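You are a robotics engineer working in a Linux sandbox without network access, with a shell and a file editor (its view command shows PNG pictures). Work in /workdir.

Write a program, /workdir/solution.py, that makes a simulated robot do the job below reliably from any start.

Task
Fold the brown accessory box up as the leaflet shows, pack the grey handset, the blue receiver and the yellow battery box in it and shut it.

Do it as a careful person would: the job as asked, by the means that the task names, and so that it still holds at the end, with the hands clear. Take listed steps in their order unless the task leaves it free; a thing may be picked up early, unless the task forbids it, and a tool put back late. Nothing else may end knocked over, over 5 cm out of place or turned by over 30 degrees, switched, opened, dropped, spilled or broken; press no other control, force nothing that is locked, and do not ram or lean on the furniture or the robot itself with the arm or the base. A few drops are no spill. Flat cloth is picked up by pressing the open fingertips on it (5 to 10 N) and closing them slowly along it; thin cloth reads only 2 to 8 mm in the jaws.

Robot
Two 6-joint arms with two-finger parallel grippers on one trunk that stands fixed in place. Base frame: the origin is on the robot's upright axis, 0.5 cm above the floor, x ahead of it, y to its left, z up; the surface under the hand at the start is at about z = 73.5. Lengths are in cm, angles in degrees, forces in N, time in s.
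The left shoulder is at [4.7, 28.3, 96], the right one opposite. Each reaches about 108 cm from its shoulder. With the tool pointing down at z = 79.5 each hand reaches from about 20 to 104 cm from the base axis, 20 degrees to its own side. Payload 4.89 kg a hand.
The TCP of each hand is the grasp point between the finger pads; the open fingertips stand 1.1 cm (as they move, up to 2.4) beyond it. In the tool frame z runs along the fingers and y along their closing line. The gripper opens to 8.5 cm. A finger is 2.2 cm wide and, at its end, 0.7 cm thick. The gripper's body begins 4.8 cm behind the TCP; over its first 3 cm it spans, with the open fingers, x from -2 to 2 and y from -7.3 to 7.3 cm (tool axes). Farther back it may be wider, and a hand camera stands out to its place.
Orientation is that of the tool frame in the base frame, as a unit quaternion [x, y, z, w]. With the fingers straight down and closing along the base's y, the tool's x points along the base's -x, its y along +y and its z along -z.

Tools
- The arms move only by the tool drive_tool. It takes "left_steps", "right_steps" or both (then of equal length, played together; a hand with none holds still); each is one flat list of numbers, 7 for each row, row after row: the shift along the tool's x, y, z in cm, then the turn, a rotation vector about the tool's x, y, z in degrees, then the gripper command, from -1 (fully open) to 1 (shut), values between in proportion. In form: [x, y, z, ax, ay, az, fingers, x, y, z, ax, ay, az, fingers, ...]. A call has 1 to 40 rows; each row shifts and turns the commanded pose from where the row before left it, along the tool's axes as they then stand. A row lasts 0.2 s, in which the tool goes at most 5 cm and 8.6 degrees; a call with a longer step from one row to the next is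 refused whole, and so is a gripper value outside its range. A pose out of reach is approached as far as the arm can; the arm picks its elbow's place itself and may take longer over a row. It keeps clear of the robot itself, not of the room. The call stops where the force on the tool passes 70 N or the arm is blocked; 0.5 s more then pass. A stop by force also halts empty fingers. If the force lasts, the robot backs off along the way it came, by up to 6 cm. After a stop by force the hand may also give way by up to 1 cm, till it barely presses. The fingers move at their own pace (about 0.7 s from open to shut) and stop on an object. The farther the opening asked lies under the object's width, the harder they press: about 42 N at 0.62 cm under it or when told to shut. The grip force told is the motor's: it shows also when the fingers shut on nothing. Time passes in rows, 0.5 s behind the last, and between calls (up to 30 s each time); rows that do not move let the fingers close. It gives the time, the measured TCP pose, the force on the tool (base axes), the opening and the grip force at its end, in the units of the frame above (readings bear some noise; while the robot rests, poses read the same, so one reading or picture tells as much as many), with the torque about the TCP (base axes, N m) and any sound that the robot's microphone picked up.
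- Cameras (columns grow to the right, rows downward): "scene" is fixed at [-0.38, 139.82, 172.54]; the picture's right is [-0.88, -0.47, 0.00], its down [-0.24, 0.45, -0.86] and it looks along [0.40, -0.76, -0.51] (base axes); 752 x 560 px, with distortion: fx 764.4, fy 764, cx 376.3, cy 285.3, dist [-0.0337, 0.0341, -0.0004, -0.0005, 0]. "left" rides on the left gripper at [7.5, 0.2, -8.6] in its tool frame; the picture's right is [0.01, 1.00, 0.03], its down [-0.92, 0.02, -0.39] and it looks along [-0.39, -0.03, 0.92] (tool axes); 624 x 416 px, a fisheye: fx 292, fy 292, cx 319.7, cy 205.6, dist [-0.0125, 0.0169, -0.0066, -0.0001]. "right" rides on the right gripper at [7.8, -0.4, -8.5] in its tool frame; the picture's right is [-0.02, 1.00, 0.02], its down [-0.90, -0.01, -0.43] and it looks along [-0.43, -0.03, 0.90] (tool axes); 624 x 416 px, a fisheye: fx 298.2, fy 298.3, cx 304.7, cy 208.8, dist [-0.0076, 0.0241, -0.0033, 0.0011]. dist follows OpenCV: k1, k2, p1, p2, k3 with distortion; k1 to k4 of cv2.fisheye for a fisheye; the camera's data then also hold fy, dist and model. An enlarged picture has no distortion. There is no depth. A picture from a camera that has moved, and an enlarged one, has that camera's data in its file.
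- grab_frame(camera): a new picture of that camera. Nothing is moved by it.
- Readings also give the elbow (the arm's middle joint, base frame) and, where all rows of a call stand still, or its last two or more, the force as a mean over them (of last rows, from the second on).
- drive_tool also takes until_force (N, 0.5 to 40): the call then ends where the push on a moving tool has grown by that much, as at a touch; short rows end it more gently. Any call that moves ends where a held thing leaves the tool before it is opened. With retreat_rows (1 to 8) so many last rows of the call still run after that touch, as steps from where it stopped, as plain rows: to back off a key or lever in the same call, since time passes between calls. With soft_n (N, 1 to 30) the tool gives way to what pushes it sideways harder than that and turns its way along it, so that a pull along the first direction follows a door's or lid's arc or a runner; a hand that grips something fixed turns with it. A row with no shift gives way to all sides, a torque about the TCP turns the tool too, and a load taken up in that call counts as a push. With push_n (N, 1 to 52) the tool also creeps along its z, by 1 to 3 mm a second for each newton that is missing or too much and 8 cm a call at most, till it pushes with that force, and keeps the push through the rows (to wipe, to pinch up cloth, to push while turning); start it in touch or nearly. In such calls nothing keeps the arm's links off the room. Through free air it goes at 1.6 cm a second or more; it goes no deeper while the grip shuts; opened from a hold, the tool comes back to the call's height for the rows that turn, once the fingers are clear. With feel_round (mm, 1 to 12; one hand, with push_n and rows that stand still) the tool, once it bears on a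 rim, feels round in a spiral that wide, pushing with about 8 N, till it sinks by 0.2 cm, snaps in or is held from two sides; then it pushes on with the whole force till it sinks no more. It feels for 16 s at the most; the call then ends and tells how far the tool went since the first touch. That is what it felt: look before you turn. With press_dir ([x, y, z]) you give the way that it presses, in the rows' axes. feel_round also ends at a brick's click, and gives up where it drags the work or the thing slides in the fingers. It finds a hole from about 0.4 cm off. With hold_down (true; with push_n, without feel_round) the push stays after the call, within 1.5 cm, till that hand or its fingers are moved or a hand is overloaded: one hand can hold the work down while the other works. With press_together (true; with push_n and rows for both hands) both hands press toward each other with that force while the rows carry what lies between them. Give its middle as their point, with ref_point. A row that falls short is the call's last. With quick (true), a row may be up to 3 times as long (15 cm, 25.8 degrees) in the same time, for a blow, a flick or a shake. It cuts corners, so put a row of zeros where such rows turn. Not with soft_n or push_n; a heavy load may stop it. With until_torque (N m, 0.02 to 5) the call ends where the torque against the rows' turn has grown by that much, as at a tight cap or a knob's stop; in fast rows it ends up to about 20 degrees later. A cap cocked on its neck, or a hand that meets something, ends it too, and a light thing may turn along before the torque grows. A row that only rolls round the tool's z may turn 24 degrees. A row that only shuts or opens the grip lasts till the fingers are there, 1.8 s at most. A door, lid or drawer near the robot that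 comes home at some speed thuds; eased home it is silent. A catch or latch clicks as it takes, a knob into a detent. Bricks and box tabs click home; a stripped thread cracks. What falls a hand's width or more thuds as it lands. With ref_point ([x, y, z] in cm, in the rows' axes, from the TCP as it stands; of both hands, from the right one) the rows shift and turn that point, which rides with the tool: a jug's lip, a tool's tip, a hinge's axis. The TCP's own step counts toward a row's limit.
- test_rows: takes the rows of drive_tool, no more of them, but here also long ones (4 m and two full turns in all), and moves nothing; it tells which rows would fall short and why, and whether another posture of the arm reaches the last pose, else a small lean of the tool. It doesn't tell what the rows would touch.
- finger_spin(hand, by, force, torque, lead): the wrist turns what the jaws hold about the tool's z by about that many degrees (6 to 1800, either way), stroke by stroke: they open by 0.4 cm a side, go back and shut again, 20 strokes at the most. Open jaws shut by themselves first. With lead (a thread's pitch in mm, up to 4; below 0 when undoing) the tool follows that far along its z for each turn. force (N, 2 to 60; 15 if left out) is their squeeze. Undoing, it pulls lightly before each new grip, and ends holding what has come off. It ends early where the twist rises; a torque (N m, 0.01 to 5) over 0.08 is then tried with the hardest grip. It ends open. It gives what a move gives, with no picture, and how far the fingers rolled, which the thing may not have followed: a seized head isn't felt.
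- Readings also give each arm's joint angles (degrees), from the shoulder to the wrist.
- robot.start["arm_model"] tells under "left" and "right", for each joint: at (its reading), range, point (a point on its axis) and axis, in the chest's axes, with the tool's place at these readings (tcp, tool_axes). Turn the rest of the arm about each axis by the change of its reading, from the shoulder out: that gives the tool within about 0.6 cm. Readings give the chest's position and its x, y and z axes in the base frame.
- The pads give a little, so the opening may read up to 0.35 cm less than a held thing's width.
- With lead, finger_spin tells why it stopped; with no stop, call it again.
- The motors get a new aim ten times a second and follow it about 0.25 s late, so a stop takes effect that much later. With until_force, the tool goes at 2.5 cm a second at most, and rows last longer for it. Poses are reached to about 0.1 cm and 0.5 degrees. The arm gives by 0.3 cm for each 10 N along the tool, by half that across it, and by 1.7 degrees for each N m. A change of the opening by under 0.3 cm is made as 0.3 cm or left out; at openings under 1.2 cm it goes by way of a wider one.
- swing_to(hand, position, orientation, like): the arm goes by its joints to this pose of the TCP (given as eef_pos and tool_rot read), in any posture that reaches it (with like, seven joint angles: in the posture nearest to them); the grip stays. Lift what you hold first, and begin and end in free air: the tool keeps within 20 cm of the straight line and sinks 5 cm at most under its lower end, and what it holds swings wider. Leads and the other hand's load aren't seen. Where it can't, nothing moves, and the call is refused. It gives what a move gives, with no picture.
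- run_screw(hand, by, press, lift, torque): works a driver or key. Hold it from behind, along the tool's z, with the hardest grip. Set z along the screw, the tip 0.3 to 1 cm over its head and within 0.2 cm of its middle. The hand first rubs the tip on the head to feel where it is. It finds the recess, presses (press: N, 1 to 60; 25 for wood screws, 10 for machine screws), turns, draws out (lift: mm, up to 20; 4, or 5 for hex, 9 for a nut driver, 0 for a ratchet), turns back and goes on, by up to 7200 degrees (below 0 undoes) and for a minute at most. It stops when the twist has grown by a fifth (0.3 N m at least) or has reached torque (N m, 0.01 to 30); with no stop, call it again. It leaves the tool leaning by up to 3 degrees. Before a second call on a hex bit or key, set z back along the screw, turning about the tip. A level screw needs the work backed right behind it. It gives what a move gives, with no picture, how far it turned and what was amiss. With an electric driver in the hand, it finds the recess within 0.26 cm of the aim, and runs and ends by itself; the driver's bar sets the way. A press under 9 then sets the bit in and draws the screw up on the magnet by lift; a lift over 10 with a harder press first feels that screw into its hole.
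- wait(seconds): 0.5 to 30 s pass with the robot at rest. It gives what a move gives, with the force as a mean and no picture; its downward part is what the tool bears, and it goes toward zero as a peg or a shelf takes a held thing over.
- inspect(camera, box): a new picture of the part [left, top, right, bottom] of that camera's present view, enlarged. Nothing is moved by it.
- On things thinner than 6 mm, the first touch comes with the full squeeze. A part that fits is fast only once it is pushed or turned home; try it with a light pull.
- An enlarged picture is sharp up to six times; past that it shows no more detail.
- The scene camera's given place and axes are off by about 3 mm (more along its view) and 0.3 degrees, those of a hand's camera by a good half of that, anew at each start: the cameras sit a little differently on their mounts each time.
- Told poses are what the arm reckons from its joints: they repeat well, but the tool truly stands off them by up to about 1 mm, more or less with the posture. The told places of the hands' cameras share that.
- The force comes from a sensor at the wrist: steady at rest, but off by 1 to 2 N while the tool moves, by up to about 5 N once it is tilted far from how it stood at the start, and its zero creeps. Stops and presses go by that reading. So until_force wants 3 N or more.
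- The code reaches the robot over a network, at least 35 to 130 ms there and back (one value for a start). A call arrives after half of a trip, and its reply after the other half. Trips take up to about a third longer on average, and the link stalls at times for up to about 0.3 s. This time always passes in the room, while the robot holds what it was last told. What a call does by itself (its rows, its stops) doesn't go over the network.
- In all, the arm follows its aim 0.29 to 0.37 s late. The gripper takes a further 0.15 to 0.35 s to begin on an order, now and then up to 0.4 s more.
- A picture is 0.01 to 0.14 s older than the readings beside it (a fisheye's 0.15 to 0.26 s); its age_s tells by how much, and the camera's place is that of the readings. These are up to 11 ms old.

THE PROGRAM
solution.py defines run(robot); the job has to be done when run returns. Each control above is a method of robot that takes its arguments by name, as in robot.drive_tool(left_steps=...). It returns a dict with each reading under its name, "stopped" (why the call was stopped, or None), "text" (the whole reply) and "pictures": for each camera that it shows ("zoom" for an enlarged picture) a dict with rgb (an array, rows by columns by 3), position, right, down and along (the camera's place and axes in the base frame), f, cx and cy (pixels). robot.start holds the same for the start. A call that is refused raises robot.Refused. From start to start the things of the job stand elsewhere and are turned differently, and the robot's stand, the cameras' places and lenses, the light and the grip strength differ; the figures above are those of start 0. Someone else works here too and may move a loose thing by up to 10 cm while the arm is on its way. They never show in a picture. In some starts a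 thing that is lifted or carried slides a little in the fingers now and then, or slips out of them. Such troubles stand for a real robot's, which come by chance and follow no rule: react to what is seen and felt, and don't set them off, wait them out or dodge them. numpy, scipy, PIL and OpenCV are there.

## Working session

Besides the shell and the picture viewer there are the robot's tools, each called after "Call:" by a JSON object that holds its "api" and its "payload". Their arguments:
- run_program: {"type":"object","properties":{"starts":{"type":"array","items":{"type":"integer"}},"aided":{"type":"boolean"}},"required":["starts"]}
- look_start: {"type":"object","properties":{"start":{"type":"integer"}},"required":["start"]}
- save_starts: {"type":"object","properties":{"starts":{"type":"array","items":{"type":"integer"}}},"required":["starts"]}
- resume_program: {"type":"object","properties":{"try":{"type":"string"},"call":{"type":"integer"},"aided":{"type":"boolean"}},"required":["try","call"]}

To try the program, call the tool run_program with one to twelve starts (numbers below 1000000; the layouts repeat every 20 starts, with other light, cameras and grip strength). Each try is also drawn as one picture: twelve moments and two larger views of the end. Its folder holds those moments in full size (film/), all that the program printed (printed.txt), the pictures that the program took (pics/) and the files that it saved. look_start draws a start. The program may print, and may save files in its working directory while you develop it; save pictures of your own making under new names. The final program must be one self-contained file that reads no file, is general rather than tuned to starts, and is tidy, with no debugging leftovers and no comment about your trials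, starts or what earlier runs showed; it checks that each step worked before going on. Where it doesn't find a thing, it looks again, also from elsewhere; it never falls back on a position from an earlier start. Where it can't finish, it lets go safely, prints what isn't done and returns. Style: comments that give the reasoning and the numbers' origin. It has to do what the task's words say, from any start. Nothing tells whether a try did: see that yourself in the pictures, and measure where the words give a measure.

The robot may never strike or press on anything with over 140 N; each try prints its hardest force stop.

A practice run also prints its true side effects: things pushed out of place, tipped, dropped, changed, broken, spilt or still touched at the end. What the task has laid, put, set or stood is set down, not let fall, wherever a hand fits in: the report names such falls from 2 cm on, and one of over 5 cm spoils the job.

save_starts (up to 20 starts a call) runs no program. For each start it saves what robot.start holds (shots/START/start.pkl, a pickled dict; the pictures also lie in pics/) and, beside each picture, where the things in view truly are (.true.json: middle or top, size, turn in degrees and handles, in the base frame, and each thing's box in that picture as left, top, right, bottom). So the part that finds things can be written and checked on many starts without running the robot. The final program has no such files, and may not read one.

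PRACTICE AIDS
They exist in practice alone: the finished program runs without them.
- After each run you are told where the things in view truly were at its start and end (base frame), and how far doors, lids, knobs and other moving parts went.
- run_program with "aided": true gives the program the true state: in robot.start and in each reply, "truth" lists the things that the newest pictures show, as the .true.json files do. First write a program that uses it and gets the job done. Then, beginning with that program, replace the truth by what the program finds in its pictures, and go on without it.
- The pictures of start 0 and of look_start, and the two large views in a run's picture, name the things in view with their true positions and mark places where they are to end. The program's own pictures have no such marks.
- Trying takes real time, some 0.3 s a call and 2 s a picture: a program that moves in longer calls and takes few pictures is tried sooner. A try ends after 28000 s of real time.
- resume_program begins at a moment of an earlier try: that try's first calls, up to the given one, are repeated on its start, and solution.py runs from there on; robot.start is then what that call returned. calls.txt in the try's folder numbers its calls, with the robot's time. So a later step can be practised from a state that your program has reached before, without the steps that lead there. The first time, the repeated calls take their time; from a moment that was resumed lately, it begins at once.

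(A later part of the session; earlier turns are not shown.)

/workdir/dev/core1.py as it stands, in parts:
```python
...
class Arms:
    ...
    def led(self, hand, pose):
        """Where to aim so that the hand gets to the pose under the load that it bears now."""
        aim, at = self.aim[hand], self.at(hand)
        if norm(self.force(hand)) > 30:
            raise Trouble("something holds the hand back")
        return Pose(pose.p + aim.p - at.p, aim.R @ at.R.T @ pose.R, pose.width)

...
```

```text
truly, at the start (base frame, cm): brown accessory box middle [63.9, -12.1, 73.3], turned 42.0 degrees; grey handset middle [63.0, -44.4, 74.1], turned -102.0 degrees; brown accessory box inside top [63.8, -12.0, 73.5], turned 42.0 degrees; blue receiver middle [89.2, -25.8, 74.4], turned -77.0 degrees; yellow battery box middle [71.5, 18.1, 74.0], turned -45.0 degrees; brown accessory box right lid wing middle [57.7, 9.4, 73.3], turned to 0.0 degrees (shut 90.0, open 0.0); brown accessory box left front ear middle [62.9, -27.0, 73.3], turned to 0.0 degrees (shut 90.0, open 0.0); brown accessory box left side middle [56.0, -19.3, 73.3], turned to 0.0 degrees (shut 90.0, open 0.0); brown accessory box right back ear middle [65.1, 2.6, 73.3], turned to 0.0 degrees (shut 90.0, open 0.0); brown accessory box lid middle [50.6, 2.7, 73.3], turned to -0.0 degrees (shut 90.0, open 0.0); brown accessory box left back ear middle [49.2, -11.7, 73.3], turned to 0.0 degrees (shut 90.0, open 0.0); brown accessory box lid flap middle [44.4, 9.6, 73.3], turned to 0.0 degrees (shut 90.0, open 0.0); brown accessory box back wall middle [57.1, -4.5, 73.3], turned to -0.0 degrees (shut 90.0, open 0.0); brown accessory box right side middle [71.9, -5.0, 73.3], turned to 0.0 degrees (shut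 90.0, open 0.0); brown accessory box front wall middle [70.8, -19.7, 73.3], turned to -0.0 degrees (shut 90.0, open 0.0); brown accessory box wall top middle [72.4, -21.5, 73.3], turned to -0.0 degrees (shut 90.0, open 0.0)
truly, at the end (base frame, cm): brown accessory box middle [63.6, -4.8, 73.3], turned 4.0 degrees; blue receiver middle [61.9, -7.7, 74.7], turned -85.0 degrees; brown accessory box wall top middle [64.1, -12.7, 77.5], turned to 87.7 degrees (shut 90.0, open 0.0); brown accessory box front wall middle [64.2, -13.0, 75.4], turned to 89.2 degrees (shut 90.0, open 0.0); brown accessory box lid flap middle [64.1, -11.8, 76.6], turned to 87.9 degrees (shut 90.0, open 0.0); brown accessory box left lid wing middle [55.3, -5.0, 76.3], turned to 89.7 degrees (shut 90.0, open 0.0); brown accessory box left side middle [54.9, -5.5, 75.4], turned to 89.0 degrees (shut 90.0, open 0.0); brown accessory box lid middle [63.5, -4.1, 77.8], turned to 90.6 degrees (shut 90.0, open 0.0); brown accessory box back wall middle [62.9, 3.4, 75.4], turned to 86.6 degrees (shut 90.0, open 0.0); brown accessory box right side middle [72.2, -4.2, 75.4], turned to 88.9 degrees (shut 90.0, open 0.0)
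truly, parts that move: brown accessory box right lid wing turns from 90 (shut) to 0 (open) degrees: 0 at the start, 0 to 160.7 on the way, 93.7 at the end; brown accessory box left front ear turns from 90 (shut) to 0 (open) degrees: 0 at the start, -65.9 to 149 on the way, 89.5 at the end; brown accessory box left side turns from 90 (shut) to 0 (open) degrees: 0 at the start, 0 to 156.8 on the way, 89 at the end; brown accessory box right back ear turns from 90 (shut) to 0 (open) degrees: 0 at the start, -70.5 to 148.1 on the way, 89.2 at the end; brown accessory box lid turns from 90 (shut) to 0 (open) degrees: -0 at the start, -0.8 to 90.6 on the way, 90.6 at the end; brown accessory box left back ear turns from 90 (shut) to 0 (open) degrees: 0 at the start, -65.9 to 149.9 on the way, 89.2 at the end; brown accessory box lid flap turns from 90 (shut) to 0 (open) degrees: 0 at the start, 0 to 106.4 on the way, 87.9 at the end; brown accessory box back wall turns from 90 (shut) to 0 (open) degrees: -0 at the start, -0.1 to 90.6 on the way, 86.6 at the end
The box is folded, packed and shut.

start 13: the program ran to its end; ended at 574 s after 352 calls; force stops 0; side effects: none; picture: runs/036_start13/film.png
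truly, at the start (base frame, cm): brown accessory box middle [70.6, -20.1, 73.6], turned 25.0 degrees; grey handset middle [55.4, -53.2, 74.4], turned 79.0 degrees; brown accessory box inside top [70.5, -19.9, 73.7], turned 25.0 degrees; blue receiver middle [57.9, -35.3, 74.7], turned 81.0 degrees; yellow battery box middle [83.4, 27.9, 74.2], turned 37.0 degrees; brown accessory box left front ear middle [65.3, -34.1, 73.6], turned to -0.0 degrees (shut 90.0, open 0.0); brown accessory box lid flap middle [58.1, 6.3, 73.6], turned to 0.0 degrees (shut 90.0, open 0.0); brown accessory box lid middle [62.0, -2.1, 73.6], turned to -0.0 degrees (shut 90.0, open 0.0); brown accessory box left lid wing middle [53.1, -6.0, 73.6], turned to 0.0 degrees (shut 90.0, open 0.0); brown accessory box left side middle [60.9, -24.7, 73.6], turned to 0.0 degrees (shut 90.0, open 0.0); brown accessory box right lid wing middle [70.7, 2.3, 73.6], turned to 0.0 degrees (shut 90.0, open 0.0); brown accessory box back wall middle [66.2, -10.8, 73.6], turned to -0.0 degrees (shut 90.0, open 0.0); brown accessory box inner wall middle [77.0, -33.6, 73.6], turned to 0.0 degrees (shut 90.0, open 0.0); brown accessory box wall top middle [75.9, -31.5, 73.6], turned to -0.0 degrees (shut 90.0, open 0.0); brown accessory box left back ear middle [56.6, -15.5, 73.6], turned to 0.0 degrees (shut 90.0, open 0.0); brown accessory box front wall middle [74.9, -29.3, 73.6], turned to -0.0 degrees (shut 90.0, open 0.0)
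truly, at the end (base frame, cm): brown accessory box middle [67.1, -9.5, 73.6], turned -1.0 degrees; brown accessory box inside top [67.1, -9.4, 73.7], turned -1.0 degrees; blue receiver middle [65.2, -12.1, 75.0], turned 89.0 degrees; brown accessory box wall top middle [67.0, -17.4, 77.7], turned to 84.9 degrees (shut 90.0, open 0.0); brown accessory box front wall middle [67.0, -17.7, 75.7], turned to 89.3 degrees (shut 90.0, open 0.0); brown accessory box lid flap middle [67.0, -16.6, 76.4], turned to 87.1 degrees (shut 90.0, open 0.0); brown accessory box left side middle [58.4, -9.4, 75.7], turned to 88.8 degrees (shut 90.0, open 0.0); brown accessory box left lid wing middle [58.9, -9.0, 76.3], turned to 90.0 degrees (shut 90.0, open 0.0); brown accessory box lid middle [67.1, -8.8, 77.9], turned to 91.9 degrees (shut 90.0, open 0.0); brown accessory box right side middle [75.8, -9.7, 75.7], turned to 88.8 degrees (shut 90.0, open 0.0); brown accessory box back wall middle [67.2, -1.3, 75.7], turned to 86.8 degrees (shut 90.0, open 0.0)
truly, parts that move: brown accessory box left front ear turns from 90 (shut) to 0 (open) degrees: -0 at the start, -64.3 to 150.9 on the way, 89.5 at the end; brown accessory box lid flap turns from 90 (shut) to 0 (open) degrees: 0 at the start, 0 to 106.3 on the way, 87.1 at the end; brown accessory box lid turns from 90 (shut) to 0 (open) degrees: -0 at the start, -0.1 to 91.9 on the way, 91.9 at the end; brown accessory box left lid wing turns from 90 (shut) to 0 (open) degrees: 0 at the start, 0 to 157 on the way, 90 at the end; brown accessory box left side turns from 90 (shut) to 0 (open) degrees: 0 at the start, 0 to 156.3 on the way, 88.8 at the end; brown accessory box right lid wing turns from 90 (shut) to 0 (open)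 degrees: 0 at the start, 0 to 162.1 on the way, 93.9 at the end; brown accessory box back wall turns from 90 (shut) to 0 (open) degrees: -0 at the start, -0.2 to 90.6 on the way, 86.8 at the end; brown accessory box inner wall turns from 90 (shut) to 0 (open) degrees: 0 at the start, 0 to 128.4 on the way, 94.1 at the end
Looking again: the front wall's edge would not come up
The box is folded, packed and shut.

start 14: the program ran to its end; ended at 597 s after 354 calls; force stops 0; side effects: none; picture: runs/036_start14/film.png
truly, at the start (base frame, cm): brown accessory box middle [68.6, -1.7, 73.3], turned 134.0 degrees; grey handset middle [58.7, -36.9, 74.1], turned -159.0 degrees; brown accessory box inside top [68.5, -1.8, 73.4], turned 134.0 degrees; blue receiver middle [80.2, -28.6, 74.4], turned -85.0 degrees; yellow battery box middle [62.5, 19.6, 73.9], turned 108.0 degrees; brown accessory box left lid wing middle [60.7, -22.7, 73.3], turned to 0.0 degrees (shut 90.0, open 0.0); brown accessory box lid flap middle [47.5, -21.8, 73.3], turned to 0.0 degrees (shut 90.0, open 0.0); brown accessory box right front ear middle [68.7, 13.2, 73.3], turned to -0.0 degrees (shut 90.0, open 0.0); brown accessory box lid middle [54.2, -15.4, 73.3], turned to 0.0 degrees (shut 90.0, open 0.0); brown accessory box right side middle [61.2, 6.1, 73.3], turned to 0.0 degrees (shut 90.0, open 0.0); brown accessory box left back ear middle [68.6, -16.4, 73.3], turned to 0.0 degrees (shut 90.0, open 0.0); brown accessory box inner wall middle [79.4, 8.7, 73.3], turned to 0.0 degrees (shut 90.0, open 0.0); brown accessory box wall top middle [77.7, 7.1, 73.3], turned to 0.0 degrees (shut 90.0, open 0.0); brown accessory box front wall middle [76.0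, 5.4, 73.3], turned to -0.0 degrees (shut 90.0, open 0.0); brown accessory box back wall middle [61.2, -8.7, 73.3], turned to -0.0 degrees (shut 90.0, open 0.0); brown accessory box right back ear middle [53.9, -1.0, 73.3], turned to 0.0 degrees (shut 90.0, open 0.0)
truly, at the end (base frame, cm): brown accessory box middle [62.8, 8.2, 73.3], turned 177.0 degrees; brown accessory box inside top [62.8, 8.0, 73.4], turned 177.0 degrees; brown accessory box wall top middle [63.2, 16.0, 77.4], turned to 82.0 degrees (shut 90.0, open 0.0); brown accessory box front wall middle [63.2, 16.4, 75.3], turned to 89.3 degrees (shut 90.0, open 0.0); brown accessory box lid flap middle [63.1, 15.2, 76.4], turned to 87.8 degrees (shut 90.0, open 0.0); brown accessory box inner wall middle [63.1, 15.6, 75.5], turned to 96.9 degrees (shut 90.0, open 0.0); brown accessory box right lid wing middle [54.6, 8.2, 76.2], turned to 89.1 degrees (shut 90.0, open 0.0); brown accessory box right side middle [54.1, 8.6, 75.3], turned to 88.7 degrees (shut 90.0, open 0.0); brown accessory box lid middle [62.8, 7.4, 77.7], turned to 90.9 degrees (shut 90.0, open 0.0); brown accessory box left side middle [71.5, 7.8, 75.3], turned to 88.7 degrees (shut 90.0, open 0.0); brown accessory box right back ear middle [56.1, 0.6, 75.4], turned to 89.2 degrees (shut 90.0, open 0.0); brown accessory box back wall middle [62.4, -0.1, 75.3], turned to 86.7 degrees (shut 90.0, open 0.0)
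truly, parts that move: brown accessory box left lid wing turns from 90 (shut) to 0 (open) degrees: 0 at the start, 0 to 157.5 on the way, 91.8 at the end; brown accessory box lid flap turns from 90 (shut) to 0 (open) degrees: 0 at the start, 0 to 106.3 on the way, 87.8 at the end; brown accessory box right front ear turns from 90 (shut) to 0 (open) degrees: -0 at the start, -41.3 to 151.4 on the way, 89.5 at the end; brown accessory box lid turns from 90 (shut) to 0 (open) degrees: 0 at the start, -0.1 to 90.9 on the way, 90.9 at the end; brown accessory box right side turns from 90 (shut) to 0 (open) degrees: 0 at the start, 0 to 149.8 on the way, 88.7 at the end; brown accessory box left back ear turns from 90 (shut) to 0 (open) degrees: 0 at the start, -70.6 to 147.3 on the way, 89.2 at the end; brown accessory box inner wall turns from 90 (shut) to 0 (open) degrees: 0 at the start, 0 to 124.9 on the way, 96.9 at the end; brown accessory box wall top turns from 90 (shut) to 0 (open) degrees: 0 at the start, 0 to 84 on the way, 82 at the end
Looking again: the fingers met something on the way round the battery box
The box is folded, packed and shut.

start 15: the program ran to its end; ended at 469 s after 286 calls; force stops 0; side effects: none; picture: runs/036_start15/film.png
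truly, at the start (base frame, cm): brown accessory box middle [64.4, -8.4, 73.2], turned 4.0 degrees; grey handset middle [55.3, -39.9, 74.0], turned 17.0 degrees; brown accessory box inside top [64.4, -8.3, 73.4], turned 4.0 degrees; blue receiver middle [69.9, -45.7, 74.3], turned 2.0 degrees; yellow battery box middle [64.0, 39.9, 73.9], turned 138.0 degrees; brown accessory box left front ear middle [54.4, -19.5, 73.2], turned to -0.0 degrees (shut 90.0, open 0.0); brown accessory box lid flap middle [62.5, 20.7, 73.2], turned to 0.0 degrees (shut 90.0, open 0.0); brown accessory box lid middle [63.1, 11.5, 73.2], turned to 0.0 degrees (shut 90.0, open 0.0); brown accessory box left lid wing middle [53.3, 11.1, 73.2], turned to 0.0 degrees (shut 90.0, open 0.0); brown accessory box inner wall middle [65.4, -23.4, 73.2], turned to 0.0 degrees (shut 90.0, open 0.0); brown accessory box wall top middle [65.2, -21.0, 73.2], turned to 0.0 degrees (shut 90.0, open 0.0); brown accessory box front wall middle [65.0, -18.6, 73.2], turned to -0.0 degrees (shut 90.0, open 0.0); brown accessory box right lid wing middle [72.8, 12.4, 73.2], turned to 0.0 degrees (shut 90.0, open 0.0); brown accessory box back wall middle [63.7, 1.8, 73.2], turned to -0.0 degrees (shut 90.0, open 0.0); brown accessory box left back ear middle [53.1, 1.0, 73.2], turned to 0.0 degrees (shut 90.0, open 0.0); brown accessory box left side middle [53.7, -9.1, 73.2], turned to 0.0 degrees (shut 90.0, open 0.0)
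truly, at the end (base frame, cm): brown accessory box middle [63.1, -5.1, 73.2], turned 2.0 degrees; brown accessory box inside top [63.1, -4.9, 73.4], turned 2.0 degrees; brown accessory box wall top middle [63.4, -12.9, 77.4], turned to 84.7 degrees (shut 90.0, open 0.0); brown accessory box front wall middle [63.4, -13.2, 75.3], turned to 89.3 degrees (shut 90.0, open 0.0); brown accessory box lid flap middle [63.4, -12.1, 76.1], turned to 87.3 degrees (shut 90.0, open 0.0); brown accessory box left side middle [54.4, -5.4, 75.3], turned to 88.9 degrees (shut 90.0, open 0.0); brown accessory box left lid wing middle [54.9, -4.9, 76.0], turned to 90.4 degrees (shut 90.0, open 0.0); brown accessory box lid middle [63.1, -4.3, 77.5], turned to 91.7 degrees (shut 90.0, open 0.0); brown accessory box back wall middle [62.8, 3.2, 75.3], turned to 86.8 degrees (shut 90.0, open 0.0); brown accessory box right side middle [71.8, -4.8, 75.3], turned to 88.8 degrees (shut 90.0, open 0.0)
truly, parts that move: brown accessory box left front ear turns from 90 (shut) to 0 (open) degrees: -0 at the start, -66.2 to 150.4 on the way, 89.5 at the end; brown accessory box lid flap turns from 90 (shut) to 0 (open) degrees: 0 at the start, 0 to 107.5 on the way, 87.3 at the end; brown accessory box lid turns from 90 (shut) to 0 (open) degrees: 0 at the start, -0.9 to 91.7 on the way, 91.7 at the end; brown accessory box left lid wing turns from 90 (shut) to 0 (open) degrees: 0 at the start, 0 to 160.6 on the way, 90.4 at the end; brown accessory box inner wall turns from 90 (shut) to 0 (open) degrees: 0 at the start, 0 to 130.8 on the way, 94.3 at the end; brown accessory box wall top turns from 90 (shut) to 0 (open) degrees: 0 at the start, 0 to 86.7 on the way, 84.7 at the end; brown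 accessory box front wall turns from 90 (shut) to 0 (open) degrees: -0 at the start, -0.1 to 90.7 on the way, 89.3 at the end; brown accessory box right lid wing turns from 90 (shut) to 0 (open) degrees: 0 at the start, 0 to 160.1 on the way, 92.9 at the end
The box is folded, packed and shut.

start 18: the program ran to its end; ended at 526 s after 328 calls; force stops 0; side effects: none; picture: runs/036_start18/film.png
truly, at the start (base frame, cm): brown accessory box middle [66.8, -7.2, 73.7], turned 158.0 degrees; grey handset middle [85.9, -49.4, 74.5], turned 169.0 degrees; brown accessory box inside top [66.8, -7.3, 73.8], turned 158.0 degrees; blue receiver middle [59.6, -44.1, 74.8], turned 10.0 degrees; yellow battery box middle [71.6, 21.7, 74.3], turned -23.0 degrees; brown accessory box right front ear middle [60.8, 6.4, 73.7], turned to -0.0 degrees (shut 90.0, open 0.0); brown accessory box lid flap middle [56.0, -34.3, 73.7], turned to 0.0 degrees (shut 90.0, open 0.0); brown accessory box right side middle [56.9, -3.2, 73.7], turned to 0.0 degrees (shut 90.0, open 0.0); brown accessory box front wall middle [70.6, 2.3, 73.7], turned to -0.0 degrees (shut 90.0, open 0.0); brown accessory box left lid wing middle [68.4, -29.5, 73.7], turned to 0.0 degrees (shut 90.0, open 0.0); brown accessory box wall top middle [71.5, 4.6, 73.7], turned to 0.0 degrees (shut 90.0, open 0.0); brown accessory box inner wall middle [72.4, 6.7, 73.7], turned to 0.0 degrees (shut 90.0, open 0.0); brown accessory box lid middle [59.5, -25.7, 73.7], turned to 0.0 degrees (shut 90.0, open 0.0); brown accessory box right back ear middle [53.2, -12.6, 73.7], turned to 0.0 degrees (shut 90.0, open 0.0); brown accessory box right lid wing middle [50.3, -22.3, 73.7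], turned to 0.0 degrees (shut 90.0, open 0.0); brown accessory box back wall middle [63.0, -16.7, 73.7], turned to -0.0 degrees (shut 90.0, open 0.0)
truly, at the end (base frame, cm): brown accessory box inside top [64.7, -1.8, 73.8], turned 177.0 degrees; brown accessory box back wall middle [64.3, -9.8, 75.7], turned to 86.7 degrees (shut 90.0, open 0.0); brown accessory box wall top middle [65.1, 6.3, 77.8], turned to 90.3 degrees (shut 90.0, open 0.0); brown accessory box front wall middle [65.1, 6.6, 75.7], turned to 89.2 degrees (shut 90.0, open 0.0); brown accessory box lid flap middle [65.0, 5.4, 76.7], turned to 87.5 degrees (shut 90.0, open 0.0); brown accessory box inner wall middle [65.1, 5.9, 75.7], turned to 88.7 degrees (shut 90.0, open 0.0); brown accessory box lid middle [64.7, -2.3, 78.0], turned to 91.2 degrees (shut 90.0, open 0.0); brown accessory box right lid wing middle [56.5, -1.6, 76.5], turned to 90.5 degrees (shut 90.0, open 0.0); brown accessory box right side middle [56.0, -1.1, 75.7], turned to 89.3 degrees (shut 90.0, open 0.0); brown accessory box left side middle [73.4, -2.0, 75.7], turned to 89.1 degrees (shut 90.0, open 0.0)
truly, parts that move: brown accessory box right front ear turns from 90 (shut) to 0 (open) degrees: -0 at the start, -35.6 to 148.9 on the way, 89.5 at the end; brown accessory box lid flap turns from 90 (shut) to 0 (open) degrees: 0 at the start, 0 to 106.4 on the way, 87.5 at the end; brown accessory box right side turns from 90 (shut) to 0 (open) degrees: 0 at the start, 0 to 148.4 on the way, 89.3 at the end; brown accessory box front wall turns from 90 (shut) to 0 (open) degrees: -0 at the start, -0.1 to 90.7 on the way, 89.2 at the end; brown accessory box left lid wing turns from 90 (shut) to 0 (open) degrees: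 0 at the start, 0 to 158.9 on the way, 92 at the end; brown accessory box wall top turns from 90 (shut) to 0 (open) degrees: 0 at the start, 0 to 92.3 on the way, 90.3 at the end; brown accessory box inner wall turns from 90 (shut) to 0 (open) degrees: 0 at the start, 0 to 123.9 on the way, 88.7 at the end; brown accessory box lid turns from 90 (shut) to 0 (open) degrees: 0 at the start, -0.1 to 91.2 on the way, 91.2 at the end
Looking again: the fingers did not get hold of the battery box
The box is folded, packed and shut.

start 19: the program ran to its end; ended at 491 s after 284 calls; force stops 0; side effects: none; picture: runs/036_start19/film.png
truly, at the start (base frame, cm): brown accessory box middle [74.8, -6.9, 73.7], turned -12.0 degrees; grey handset middle [78.3, -37.4, 74.5], turned -93.0 degrees; brown accessory box inside top [74.8, -6.7, 73.8], turned -12.0 degrees; blue receiver middle [70.1, -51.6, 74.8], turned -82.0 degrees; yellow battery box middle [91.0, 36.7, 74.3], turned -33.0 degrees; brown accessory box left front ear middle [62.2, -14.8, 73.7], turned to -0.0 degrees (shut 90.0, open 0.0); brown accessory box left lid wing middle [69.4, 14.9, 73.7], turned to 0.0 degrees (shut 90.0, open 0.0); brown accessory box inner wall middle [71.7, -21.5, 73.7], turned to 0.0 degrees (shut 90.0, open 0.0); brown accessory box wall top middle [72.2, -19.2, 73.7], turned to 0.0 degrees (shut 90.0, open 0.0); brown accessory box left back ear middle [66.4, 5.3, 73.7], turned to 0.0 degrees (shut 90.0, open 0.0); brown accessory box front wall middle [72.7, -16.9, 73.7], turned to -0.0 degrees (shut 90.0, open 0.0); brown accessory box lid middle [78.9, 12.6, 73.7], turned to 0.0 degrees (shut 90.0, open 0.0); brown accessory box lid flap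 middle [80.8, 21.7, 73.7], turned to 0.0 degrees (shut 90.0, open 0.0); brown accessory box back wall middle [76.9, 3.2, 73.7], turned to -0.0 degrees (shut 90.0, open 0.0); brown accessory box left side middle [64.3, -4.7, 73.7], turned to 0.0 degrees (shut 90.0, open 0.0); brown accessory box right front ear middle [83.1, -19.2, 73.7], turned to -0.0 degrees (shut 90.0, open 0.0)
truly, at the end (base frame, cm): blue receiver middle [69.1, -9.0, 75.1], turned -88.0 degrees; brown accessory box wall top middle [71.1, -14.3, 77.8], turned to 79.9 degrees (shut 90.0, open 0.0); brown accessory box front wall middle [71.1, -14.6, 75.7], turned to 89.4 degrees (shut 90.0, open 0.0); brown accessory box lid flap middle [71.1, -13.5, 76.9], turned to 88.1 degrees (shut 90.0, open 0.0); brown accessory box left lid wing middle [62.7, -6.3, 76.6], turned to 89.9 degrees (shut 90.0, open 0.0); brown accessory box left side middle [62.2, -6.7, 75.7], turned to 88.6 degrees (shut 90.0, open 0.0); brown accessory box lid middle [70.9, -5.7, 78.1], turned to 90.5 degrees (shut 90.0, open 0.0); brown accessory box back wall middle [70.7, 1.8, 75.7], turned to 86.8 degrees (shut 90.0, open 0.0); brown accessory box right side middle [79.6, -6.3, 75.7], turned to 88.6 degrees (shut 90.0, open 0.0)
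truly, parts that move: brown accessory box left front ear turns from 90 (shut) to 0 (open) degrees: -0 at the start, -58.9 to 149.6 on the way, 89.5 at the end; brown accessory box left lid wing turns from 90 (shut) to 0 (open) degrees: 0 at the start, 0 to 158.2 on the way, 89.9 at the end; brown accessory box inner wall turns from 90 (shut) to 0 (open) degrees: 0 at the start, 0 to 127.3 on the way, 99 at the end; brown accessory box wall top turns from 90 (shut) to 0 (open) degrees: 0 at the start, 0 to 81.8 on the way, 79.9 at the end; brown accessory box left back ear turns from 90 (shut) to 0 (open) degrees: 0 at the start, -58.9 to 148.3 on the way, 89.2 at the end; brown accessory box front wall turns from 90 (shut) to 0 (open) degrees: -0 at the start, -0.1 to 90.7 on the way, 89.4 at the end; brown accessory box lid turns from 90 (shut) to 0 (open) degrees: 0 at the start, -0.8 to 90.5 on the way, 90.5 at the end; brown accessory box lid flap turns from 90 (shut) to 0 (open) degrees: 0 at the start, 0 to 108.1 on the way, 88.1 at the end
The box is folded, packed and shut.
```

```bash
cd /workdir
cp dev/core3.py dev/core3_v5.txt; for d in runs/036*; do echo "## $d"; grep -E "heard|AGAIN|calib" $d/log.txt | cut -c1-150; done | grep -v calib; grep -h calib runs/036*/log.txt | awk '{print $NF}' | xargs; for s in 5 19 8; do echo "# $s"; grep roll_front runs/036_start$s/log.txt | tail -9 | cut -c1-170; done
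```

```text
## runs/036_start11
  AGAIN peel
  AGAIN peel
161 roll_front 246s lF[-0.5 4.2 32.9] w0.0 rF[-2.0 -0.2 7.2] w0.97 WT93 IW88 heard: click, click
## runs/036_start12
138 roll_front 220s lF[-0.5 3.9 24.6] w0.0 rF[-0.5 -0.8 6.5] w0.92 LS89 RS89 FW90 WT82 IW99 heard: click, click
## runs/036_start13
  AGAIN peel
  AGAIN peel
  AGAIN the front wall's edge would not come up
  AGAIN peel
  AGAIN peel
187 roll_front 291s lF[1.2 1.4 24.7] w0.0 rF[-0.5 -0.2 9.6] w0.93 LS89 RS89 FW90 WT80 IW100 heard: click, click
## runs/036_start14
  AGAIN the fingers met something on the way round the battery box
191 roll_front 312s lF[-1.4 0.6 9.6] w0.96 rF[0.3 -3.0 32.0] w0.0 WT83 IW98 heard: click, click
## runs/036_start15
120 roll_front 190s lF[-2.0 2.7 27.3] w0.0 rF[-2.2 -3.2 7.7] w0.96 LS89 RS89 FW90 WT81 IW100 heard: click, click
## runs/036_start18
  AGAIN peel
140 roll_front 223s lF[-0.8 1.8 10.2] w0.95 rF[-1.3 -2.2 31.6] w0.0 LS89 RS89 WT82 IW99 heard: click, click
  AGAIN the fingers did not get hold of the battery box
## runs/036_start19
120 roll_front 203s lF[0.8 4.1 34.1] w0.0 rF[-1.9 -0.7 9.6] w0.91 LS89 RS89 WT81 IW99 heard: click, click
## runs/036_start2
126 roll_front 201s lF[1.5 -1.5 28.5] w0.0 rF[0.8 -0.7 6.7] w0.97 LS89 RS89 WT82 IW99 heard: click, click
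  AGAIN the handset slipped out of the fingers
## runs/036_start3
138 roll_front 216s lF[-1.8 1.9 35.4] w0.0 rF[1.0 -0.7 7.5] w0.97 LS89 RS89 WT83 IW98 heard: click, click
  AGAIN the fingers did not get hold of the handset
## runs/036_start5
  AGAIN peel
141 roll_front 228s lF[0.5 3.7 33.4] w0.0 rF[-1.4 0.1 13.6] w0.94 LS89 RS89 FW90 WT80 IW100 heard: click, click
## runs/036_start8
141 roll_front 237s lF[-1.1 2.1 25.7] w0.0 rF[0.5 -3.4 6.6] w0.96 FW90 WT80 IW100 heard: click, click
## runs/036_start9
153 roll_front 248s lF[-0.1 1.2 6.4] w0.96 rF[-1.2 -1.4 26.9] w0.0 FW90 WT81 IW100 heard: click, click
0.99 0.99 0.94 0.94 1.0 1.0 0.99 0.99 0.99 0.99 0.99 0.99 1.0 1.0 1.0 1.0 1.0 1.0 0.99 0.99 0.99 0.99 0.99 0.98
# 5
133 roll_front 217s rF[1.0 4.8 5.1] w2.56 LS86 RS86 LF90 RF90 FW90 IW131
134 roll_front 219s rF[1.5 8.0 0.4] w1.73 LS87 RS87 FW91 WT32 IW127 box[62.5, -9.2, 74.4] y-1 t0
135 roll_front 220s rF[1.8 6.1 2.2] w0.94 RS88 WT55 IW124
138 roll_front 225s lF[-3.1 1.9 11.0] w0.0 rF[-0.7 0.9 7.1] w0.94 IW120
139 roll_front 226s lF[-2.3 1.6 19.3] w0.0 rF[-1.6 0.6 11.8] w0.94 WT60 box[62.6, -9.5, 74.4] y-1 t0
140 roll_front 227s lF[-2.1 1.9 27.1] w0.0 rF[-1.7 0.7 13.8] w0.94 IW119
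141 roll_front 228s lF[0.5 3.7 33.4] w0.0 rF[-1.4 0.1 13.6] w0.94 LS89 RS89 FW90 WT80 IW100 heard: click, click
142 roll_front 229s lF[0.4 0.3 -0.7] w0.0 WT81
143 roll_front 231s rF[-0.2 -0.4 0.5] w3.02 FW89 WT79 BW0
# 19
111 roll_front 191s rF[2.3 6.8 1.3] w2.62 LS85 RS85 LF90 RF90 FW90 IW127
112 roll_front 193s rF[0.9 9.2 2.0] w1.78 LS86 RS86 FW91 WT31 IW126 box[71.0, -5.5, 73.7] y1 t0
113 roll_front 194s rF[2.1 8.8 2.3] w1.19 LS87 RS87 WT48 IW124
117 roll_front 200s lF[-2.3 2.8 13.1] w0.0 rF[-0.2 0.3 4.8] w0.91 WT60 BW-1
118 roll_front 201s lF[-0.5 2.5 18.9] w0.0 rF[-1.5 0.1 8.7] w0.91 LS88 RS88 IW119
119 roll_front 202s lF[0.1 3.7 25.5] w0.0 rF[-1.8 -1.0 8.7] w0.91 FW90 WT78 IW103 box[71.0, -5.7, 73.7] y0 t0
120 roll_front 203s lF[0.8 4.1 34.1] w0.0 rF[-1.9 -0.7 9.6] w0.91 LS89 RS89 WT81 IW99 heard: click, click
121 roll_front 204s lF[1.1 1.2 0.3] w0.0 WT82
122 roll_front 207s rF[-0.7 -0.9 -0.4] w2.97 FW89 WT80
# 8
130 roll_front 222s lF[-3.3 6.6 40.4] w0.0 rF[-0.8 7.1 1.3] w2.69 IW133
131 roll_front 224s rF[3.0 12.4 -0.3] w1.85 LS89 RS89 LF90 RF90 FW91 WT17 IW137 box[63.3, -1.5, 73.7] y-1 t0
132 roll_front 225s rF[3.6 15.9 3.5] w1.61 LS90 RS90 WT29 IW133 box[63.3, -1.6, 73.7] y-1 t0
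139 roll_front 235s lF[-0.1 0.5 11.7] w0.0 rF[-0.6 -1.0 3.6] w0.96 LS91 RS91 WT57 IW121
140 roll_front 236s lF[-2.1 1.6 21.1] w0.0 rF[-0.1 -3.5 5.7] w0.91 WT60 IW120
141 roll_front 237s lF[-1.1 2.1 25.7] w0.0 rF[0.5 -3.4 6.6] w0.96 FW90 WT80 IW100 heard: click, click
142 roll_front 238s lF[-0.2 1.9 35.1] w0.0 rF[0.3 -3.1 8.1] w0.96 WT94 IW87 box[63.4, -1.9, 73.7] y-2 t0
143 roll_front 239s lF[0.4 1.5 -0.1] w0.0 
144 roll_front 241s rF[0.1 -0.1 0.1] w3.0 FW89 WT92
```

```bash
cd /workdir; for s in 13; do echo "# $s"; n=$(grep -n "AGAIN peel" runs/036_start$s/log.txt | head -1 | cut -d: -f1); sed -n "$((n-14)),$((n+62))p" runs/036_start$s/log.txt | grep -v -E "hover|travel|wait" | cut -c1-150; done
```

```text
# 13
  box match 0.96 0 0.96 [85, 85, 85, 85] [85, 85, 85, 85]
== 109 188s located at [67.4 -9.9] 0.0 err [-0.03  0.03  0.07] -0.5 LS85 RS84 LF87 RF85 LB86 RB87
-- done the ears
  confirm [-0.03 -0.03  0.  ] -0.11 0.93
115 press 197s lF[0.3 -3.5 35.5] w0.0 
116 press 198s rF[0.3 0.0 4.4] w8.58 
117 peel 200s rF[-0.8 -15.1 3.0] w8.58 
118 peel 201s rF[-0.1 -16.8 1.9] w8.58 box[67.4, -9.7, 73.6] y0 t0
119 peel 203s rF[0.5 -1.5 0.1] w8.51 FW4 WT8 IW70 box[67.4, -9.6, 73.6] y0 t0
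   down [-0.03 -0.01 -0.13] slip [0.   0.25 0.  ] F [ 0.3 -1.7 -0.3]
  AGAIN peel
122 press 208s rF[0.2 0.1 4.1] w8.58 
123 peel 209s rF[0.4 -2.9 4.1] w8.51 
124 peel 210s rF[0.4 -1.2 1.6] w8.51 
125 peel 211s rF[0.3 -3.5 1.6] w8.51 IW37
126 peel 212s rF[0.5 -3.3 1.2] w8.51 WT3 IW44
127 peel 213s rF[0.6 -3.4 1.1] w8.51 WT4 IW49
  AGAIN peel
130 press 217s rF[-0.3 0.4 3.1] w8.51 
131 peel 219s rF[0.5 -0.8 1.7] w8.51 
132 peel 220s rF[-0.2 -0.7 1.3] w8.51 
133 peel 220s rF[0.2 -3.1 1.3] w8.51 WT2 IW39
134 peel 221s rF[0.2 -3.5 1.1] w8.51 WT3 IW45
135 peel 222s rF[-0.3 -3.3 1.1] w8.51 WT5 IW50
  AGAIN the front wall's edge would not come up
136 let_go 225s lF[1.4 -0.9 -0.2] w0.8 rF[-0.1 -0.2 -0.4] w8.51 FW2 WT3 IW37 box[67.3, -8.9, 73.7] y0 t0
137 let_go 228s lF[1.8 -1.0 -0.3] w0.8 rF[0.0 0.0 -0.2] w8.51 FW1 WT2 IW34 box[67.3, -8.7, 73.6] y-1 t0
  box match 0.82 1 0.94 [0] [10]
== 141 232s located at [67.3 -8.7] -1.0 err [0.01 0.02 0.07] 0.4 LS85 RS84 LF87 RF85 LB86 RB87 WT2 IW34
  confirm [-0.01  0.1   0.  ] -0.21 0.87
147 press 240s lF[1.7 -5.5 33.4] w0.0 
148 press 242s rF[0.8 0.4 3.2] w8.51 
149 peel 243s rF[0.6 -1.3 1.8] w8.51 
150 peel 244s rF[0.3 -3.1 1.7] w8.51 FW0 IW36
151 peel 245s rF[0.3 -3.1 1.2] w8.51 WT3 IW43
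152 peel 246s rF[0.3 -2.9 1.2] w8.51 WT4 IW49
153 peel 247s rF[0.4 -3.4 1.0] w8.51 WT5 IW53
  AGAIN peel
156 press 252s rF[0.7 0.3 3.4] w8.58 
157 peel 253s rF[-0.1 -2.7 3.6] w8.51 
158 peel 254s rF[0.3 -3.4 1.3] w8.51 IW36
159 peel 255s rF[-0.2 -3.3 1.5] w8.51 WT2 IW41
160 peel 256s rF[0.8 -3.3 1.3] w8.51 WT4 IW47
161 peel 257s rF[0.5 -2.5 0.7] w8.51 WT5 IW52
  AGAIN peel
164 press 261s rF[0.7 0.8 2.7] w8.51 
165 peel 262s rF[0.4 -1.4 1.7] w8.51 
166 peel 263s rF[0.4 -3.7 1.6] w8.51 IW37
167 peel 264s rF[0.7 -3.4 1.5] w8.51 WT3 IW42
168 peel 265s rF[0.6 -3.3 1.1] w8.51 WT4 IW49
169 peel 266s rF[0.4 -3.4 1.4] w8.51 WT5 IW53
170 roll_front 269s rF[1.3 -0.7 -1.6] w0.0 WT1 IW34
171 roll_front 270s rF[0.8 -1.0 -1.0] w0.0 
172 roll_front 272s rF[1.3 -3.2 -1.2] w4.45 FW59 WT9 IW60
173 roll_front 273s rF[1.5 -3.0 -0.9] w4.48 RF87 FW73 box[67.3, -8.6, 73.6] y-1 t0
174 roll_front 274s rF[2.7 -3.5 0.7] w4.51 LF88 RF88 FW83 IW61
175 roll_front 275s rF[-0.6 -1.4 1.4] w4.48 LF89 RF89 FW87 WT11 IW71
176 roll_front 276s rF[0.6 -1.7 2.7] w4.48 LF90 RF91 FW91 WT13 IW86
177 roll_front 277s rF[-0.6 0.4 2.5] w3.65 LF89 RF89 FW89 WT12 IW111
178 roll_front 279s rF[-1.0 1.9 4.5] w2.56 RS85 LF90 RF90 FW91 WT11 IW128
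```

```bash
cd /workdir; for s in 11 18 5; do echo "# $s"; grep -B7 -A9 "AGAIN peel" runs/036_start$s/log.txt | grep -v -E "hover|travel|wait" | cut -c1-150; done
```

```text
# 11
36 press 48s lF[0.3 -5.4 38.8] w0.0 
37 press 49s rF[0.1 0.3 3.0] w8.51 
38 peel 50s rF[-10.8 1.0 0.8] w8.56 box[69.4, -3.9, 73.7] y2 t0
39 peel 51s rF[-14.5 0.3 -0.3] w8.56 box[69.5, -3.8, 73.7] y2 t0
40 peel 52s rF[-15.6 -1.6 0.3] w8.56 box[69.7, -3.7, 73.7] y3 t0
41 peel 53s rF[-6.3 0.1 -2.1] w8.51 box[69.8, -3.7, 73.7] y3 t0
42 peel 54s rF[-0.2 -0.2 0.1] w8.51 
  AGAIN peel
45 press 59s rF[-0.1 -0.3 2.9] w8.56 
46 peel 60s rF[0.3 -0.6 -0.3] w8.51 
47 peel 61s rF[-9.1 1.0 -0.6] w8.51 
48 peel 62s rF[-2.6 0.1 2.1] w8.51 
49 peel 63s rF[-0.9 -0.1 -0.5] w8.51 
50 peel 64s rF[-0.5 -0.5 -0.2] w8.51 
  AGAIN peel
53 press 67s rF[0.2 -1.1 4.1] w8.56 
54 press 68s rF[0.6 -1.6 3.1] w8.51 
55 peel 69s rF[-1.0 -0.7 0.1] w8.51 
56 peel 70s rF[-1.6 -0.3 1.6] w8.51 
57 peel 71s rF[-0.8 -0.3 0.0] w8.51 
58 peel 72s rF[-0.1 -0.4 -1.0] w8.51 
59 peel 73s rF[-0.3 -0.2 -0.7] w8.51 box[69.8, -3.7, 73.7] y4 t0
# 18
59 crease 84s lF[-0.2 -0.1 -0.3] w8.47 RS86 RF-15 RB-15
62 press 90s lF[0.2 -0.4 1.9] w8.53 
63 peel 91s lF[19.1 1.5 0.8] w8.57 box[65.0, -2.4, 73.7] y178 t0
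64 peel 93s lF[0.4 -0.6 -0.5] w8.47 LS3
   down [-0.02  0.02 -0.13] slip [ 0.04 -0.   -0.  ] F [-0.1 -0.4 -0.5]
  AGAIN peel
67 press 97s lF[1.1 0.7 2.6] w8.53 
68 peel 98s lF[16.0 -1.4 0.6] w8.57 box[65.0, -2.4, 73.7] y179 t0
69 peel 99s lF[18.6 1.3 1.4] w8.57 box[64.9, -2.4, 73.7] y179 t0
70 peel 102s lF[7.7 -0.5 10.5] w8.57 LS78
   down [-0.02  0.02 -0.13] slip [-0.07  0.    0.  ] F [ 7.4 -0.3 10.6]
71 crease 104s lF[-0.5 -0.3 0.0] w8.47 LS37
72 crease 106s lF[7.9 0.8 20.2] w8.57 LS143 LF-14 LB-14 LID0
# 5
64 press 96s rF[0.1 0.8 2.7] w8.53 
65 peel 97s rF[6.4 -2.4 7.4] w8.57 box[62.9, -9.6, 74.4] y0 t0
66 peel 98s rF[2.3 -2.0 9.3] w8.57 
67 peel 99s rF[5.2 -0.8 9.9] w8.57 
68 peel 100s rF[5.9 -1.0 10.6] w8.57 box[62.8, -9.6, 74.4] y0 t0
69 peel 101s rF[6.3 -2.0 10.6] w8.57 
  AGAIN peel
72 press 105s rF[0.8 -0.7 2.9] w8.53 
73 peel 107s rF[15.9 -1.0 1.4] w8.57 box[62.8, -9.5, 74.4] y0 t0
74 peel 109s rF[8.1 -1.7 11.7] w8.57 RS72 box[62.6, -9.5, 74.4] y-1 t0
   down [-0.03 -0.01 -0.13] slip [-0.09  0.    0.  ] F [ 8.7 -1.6 11. ]
75 crease 111s rF[-0.7 -0.2 0.4] w8.53 RS34
76 crease 113s rF[8.3 -0.9 20.4] w8.57 RS143 RF-15 RB-15
```

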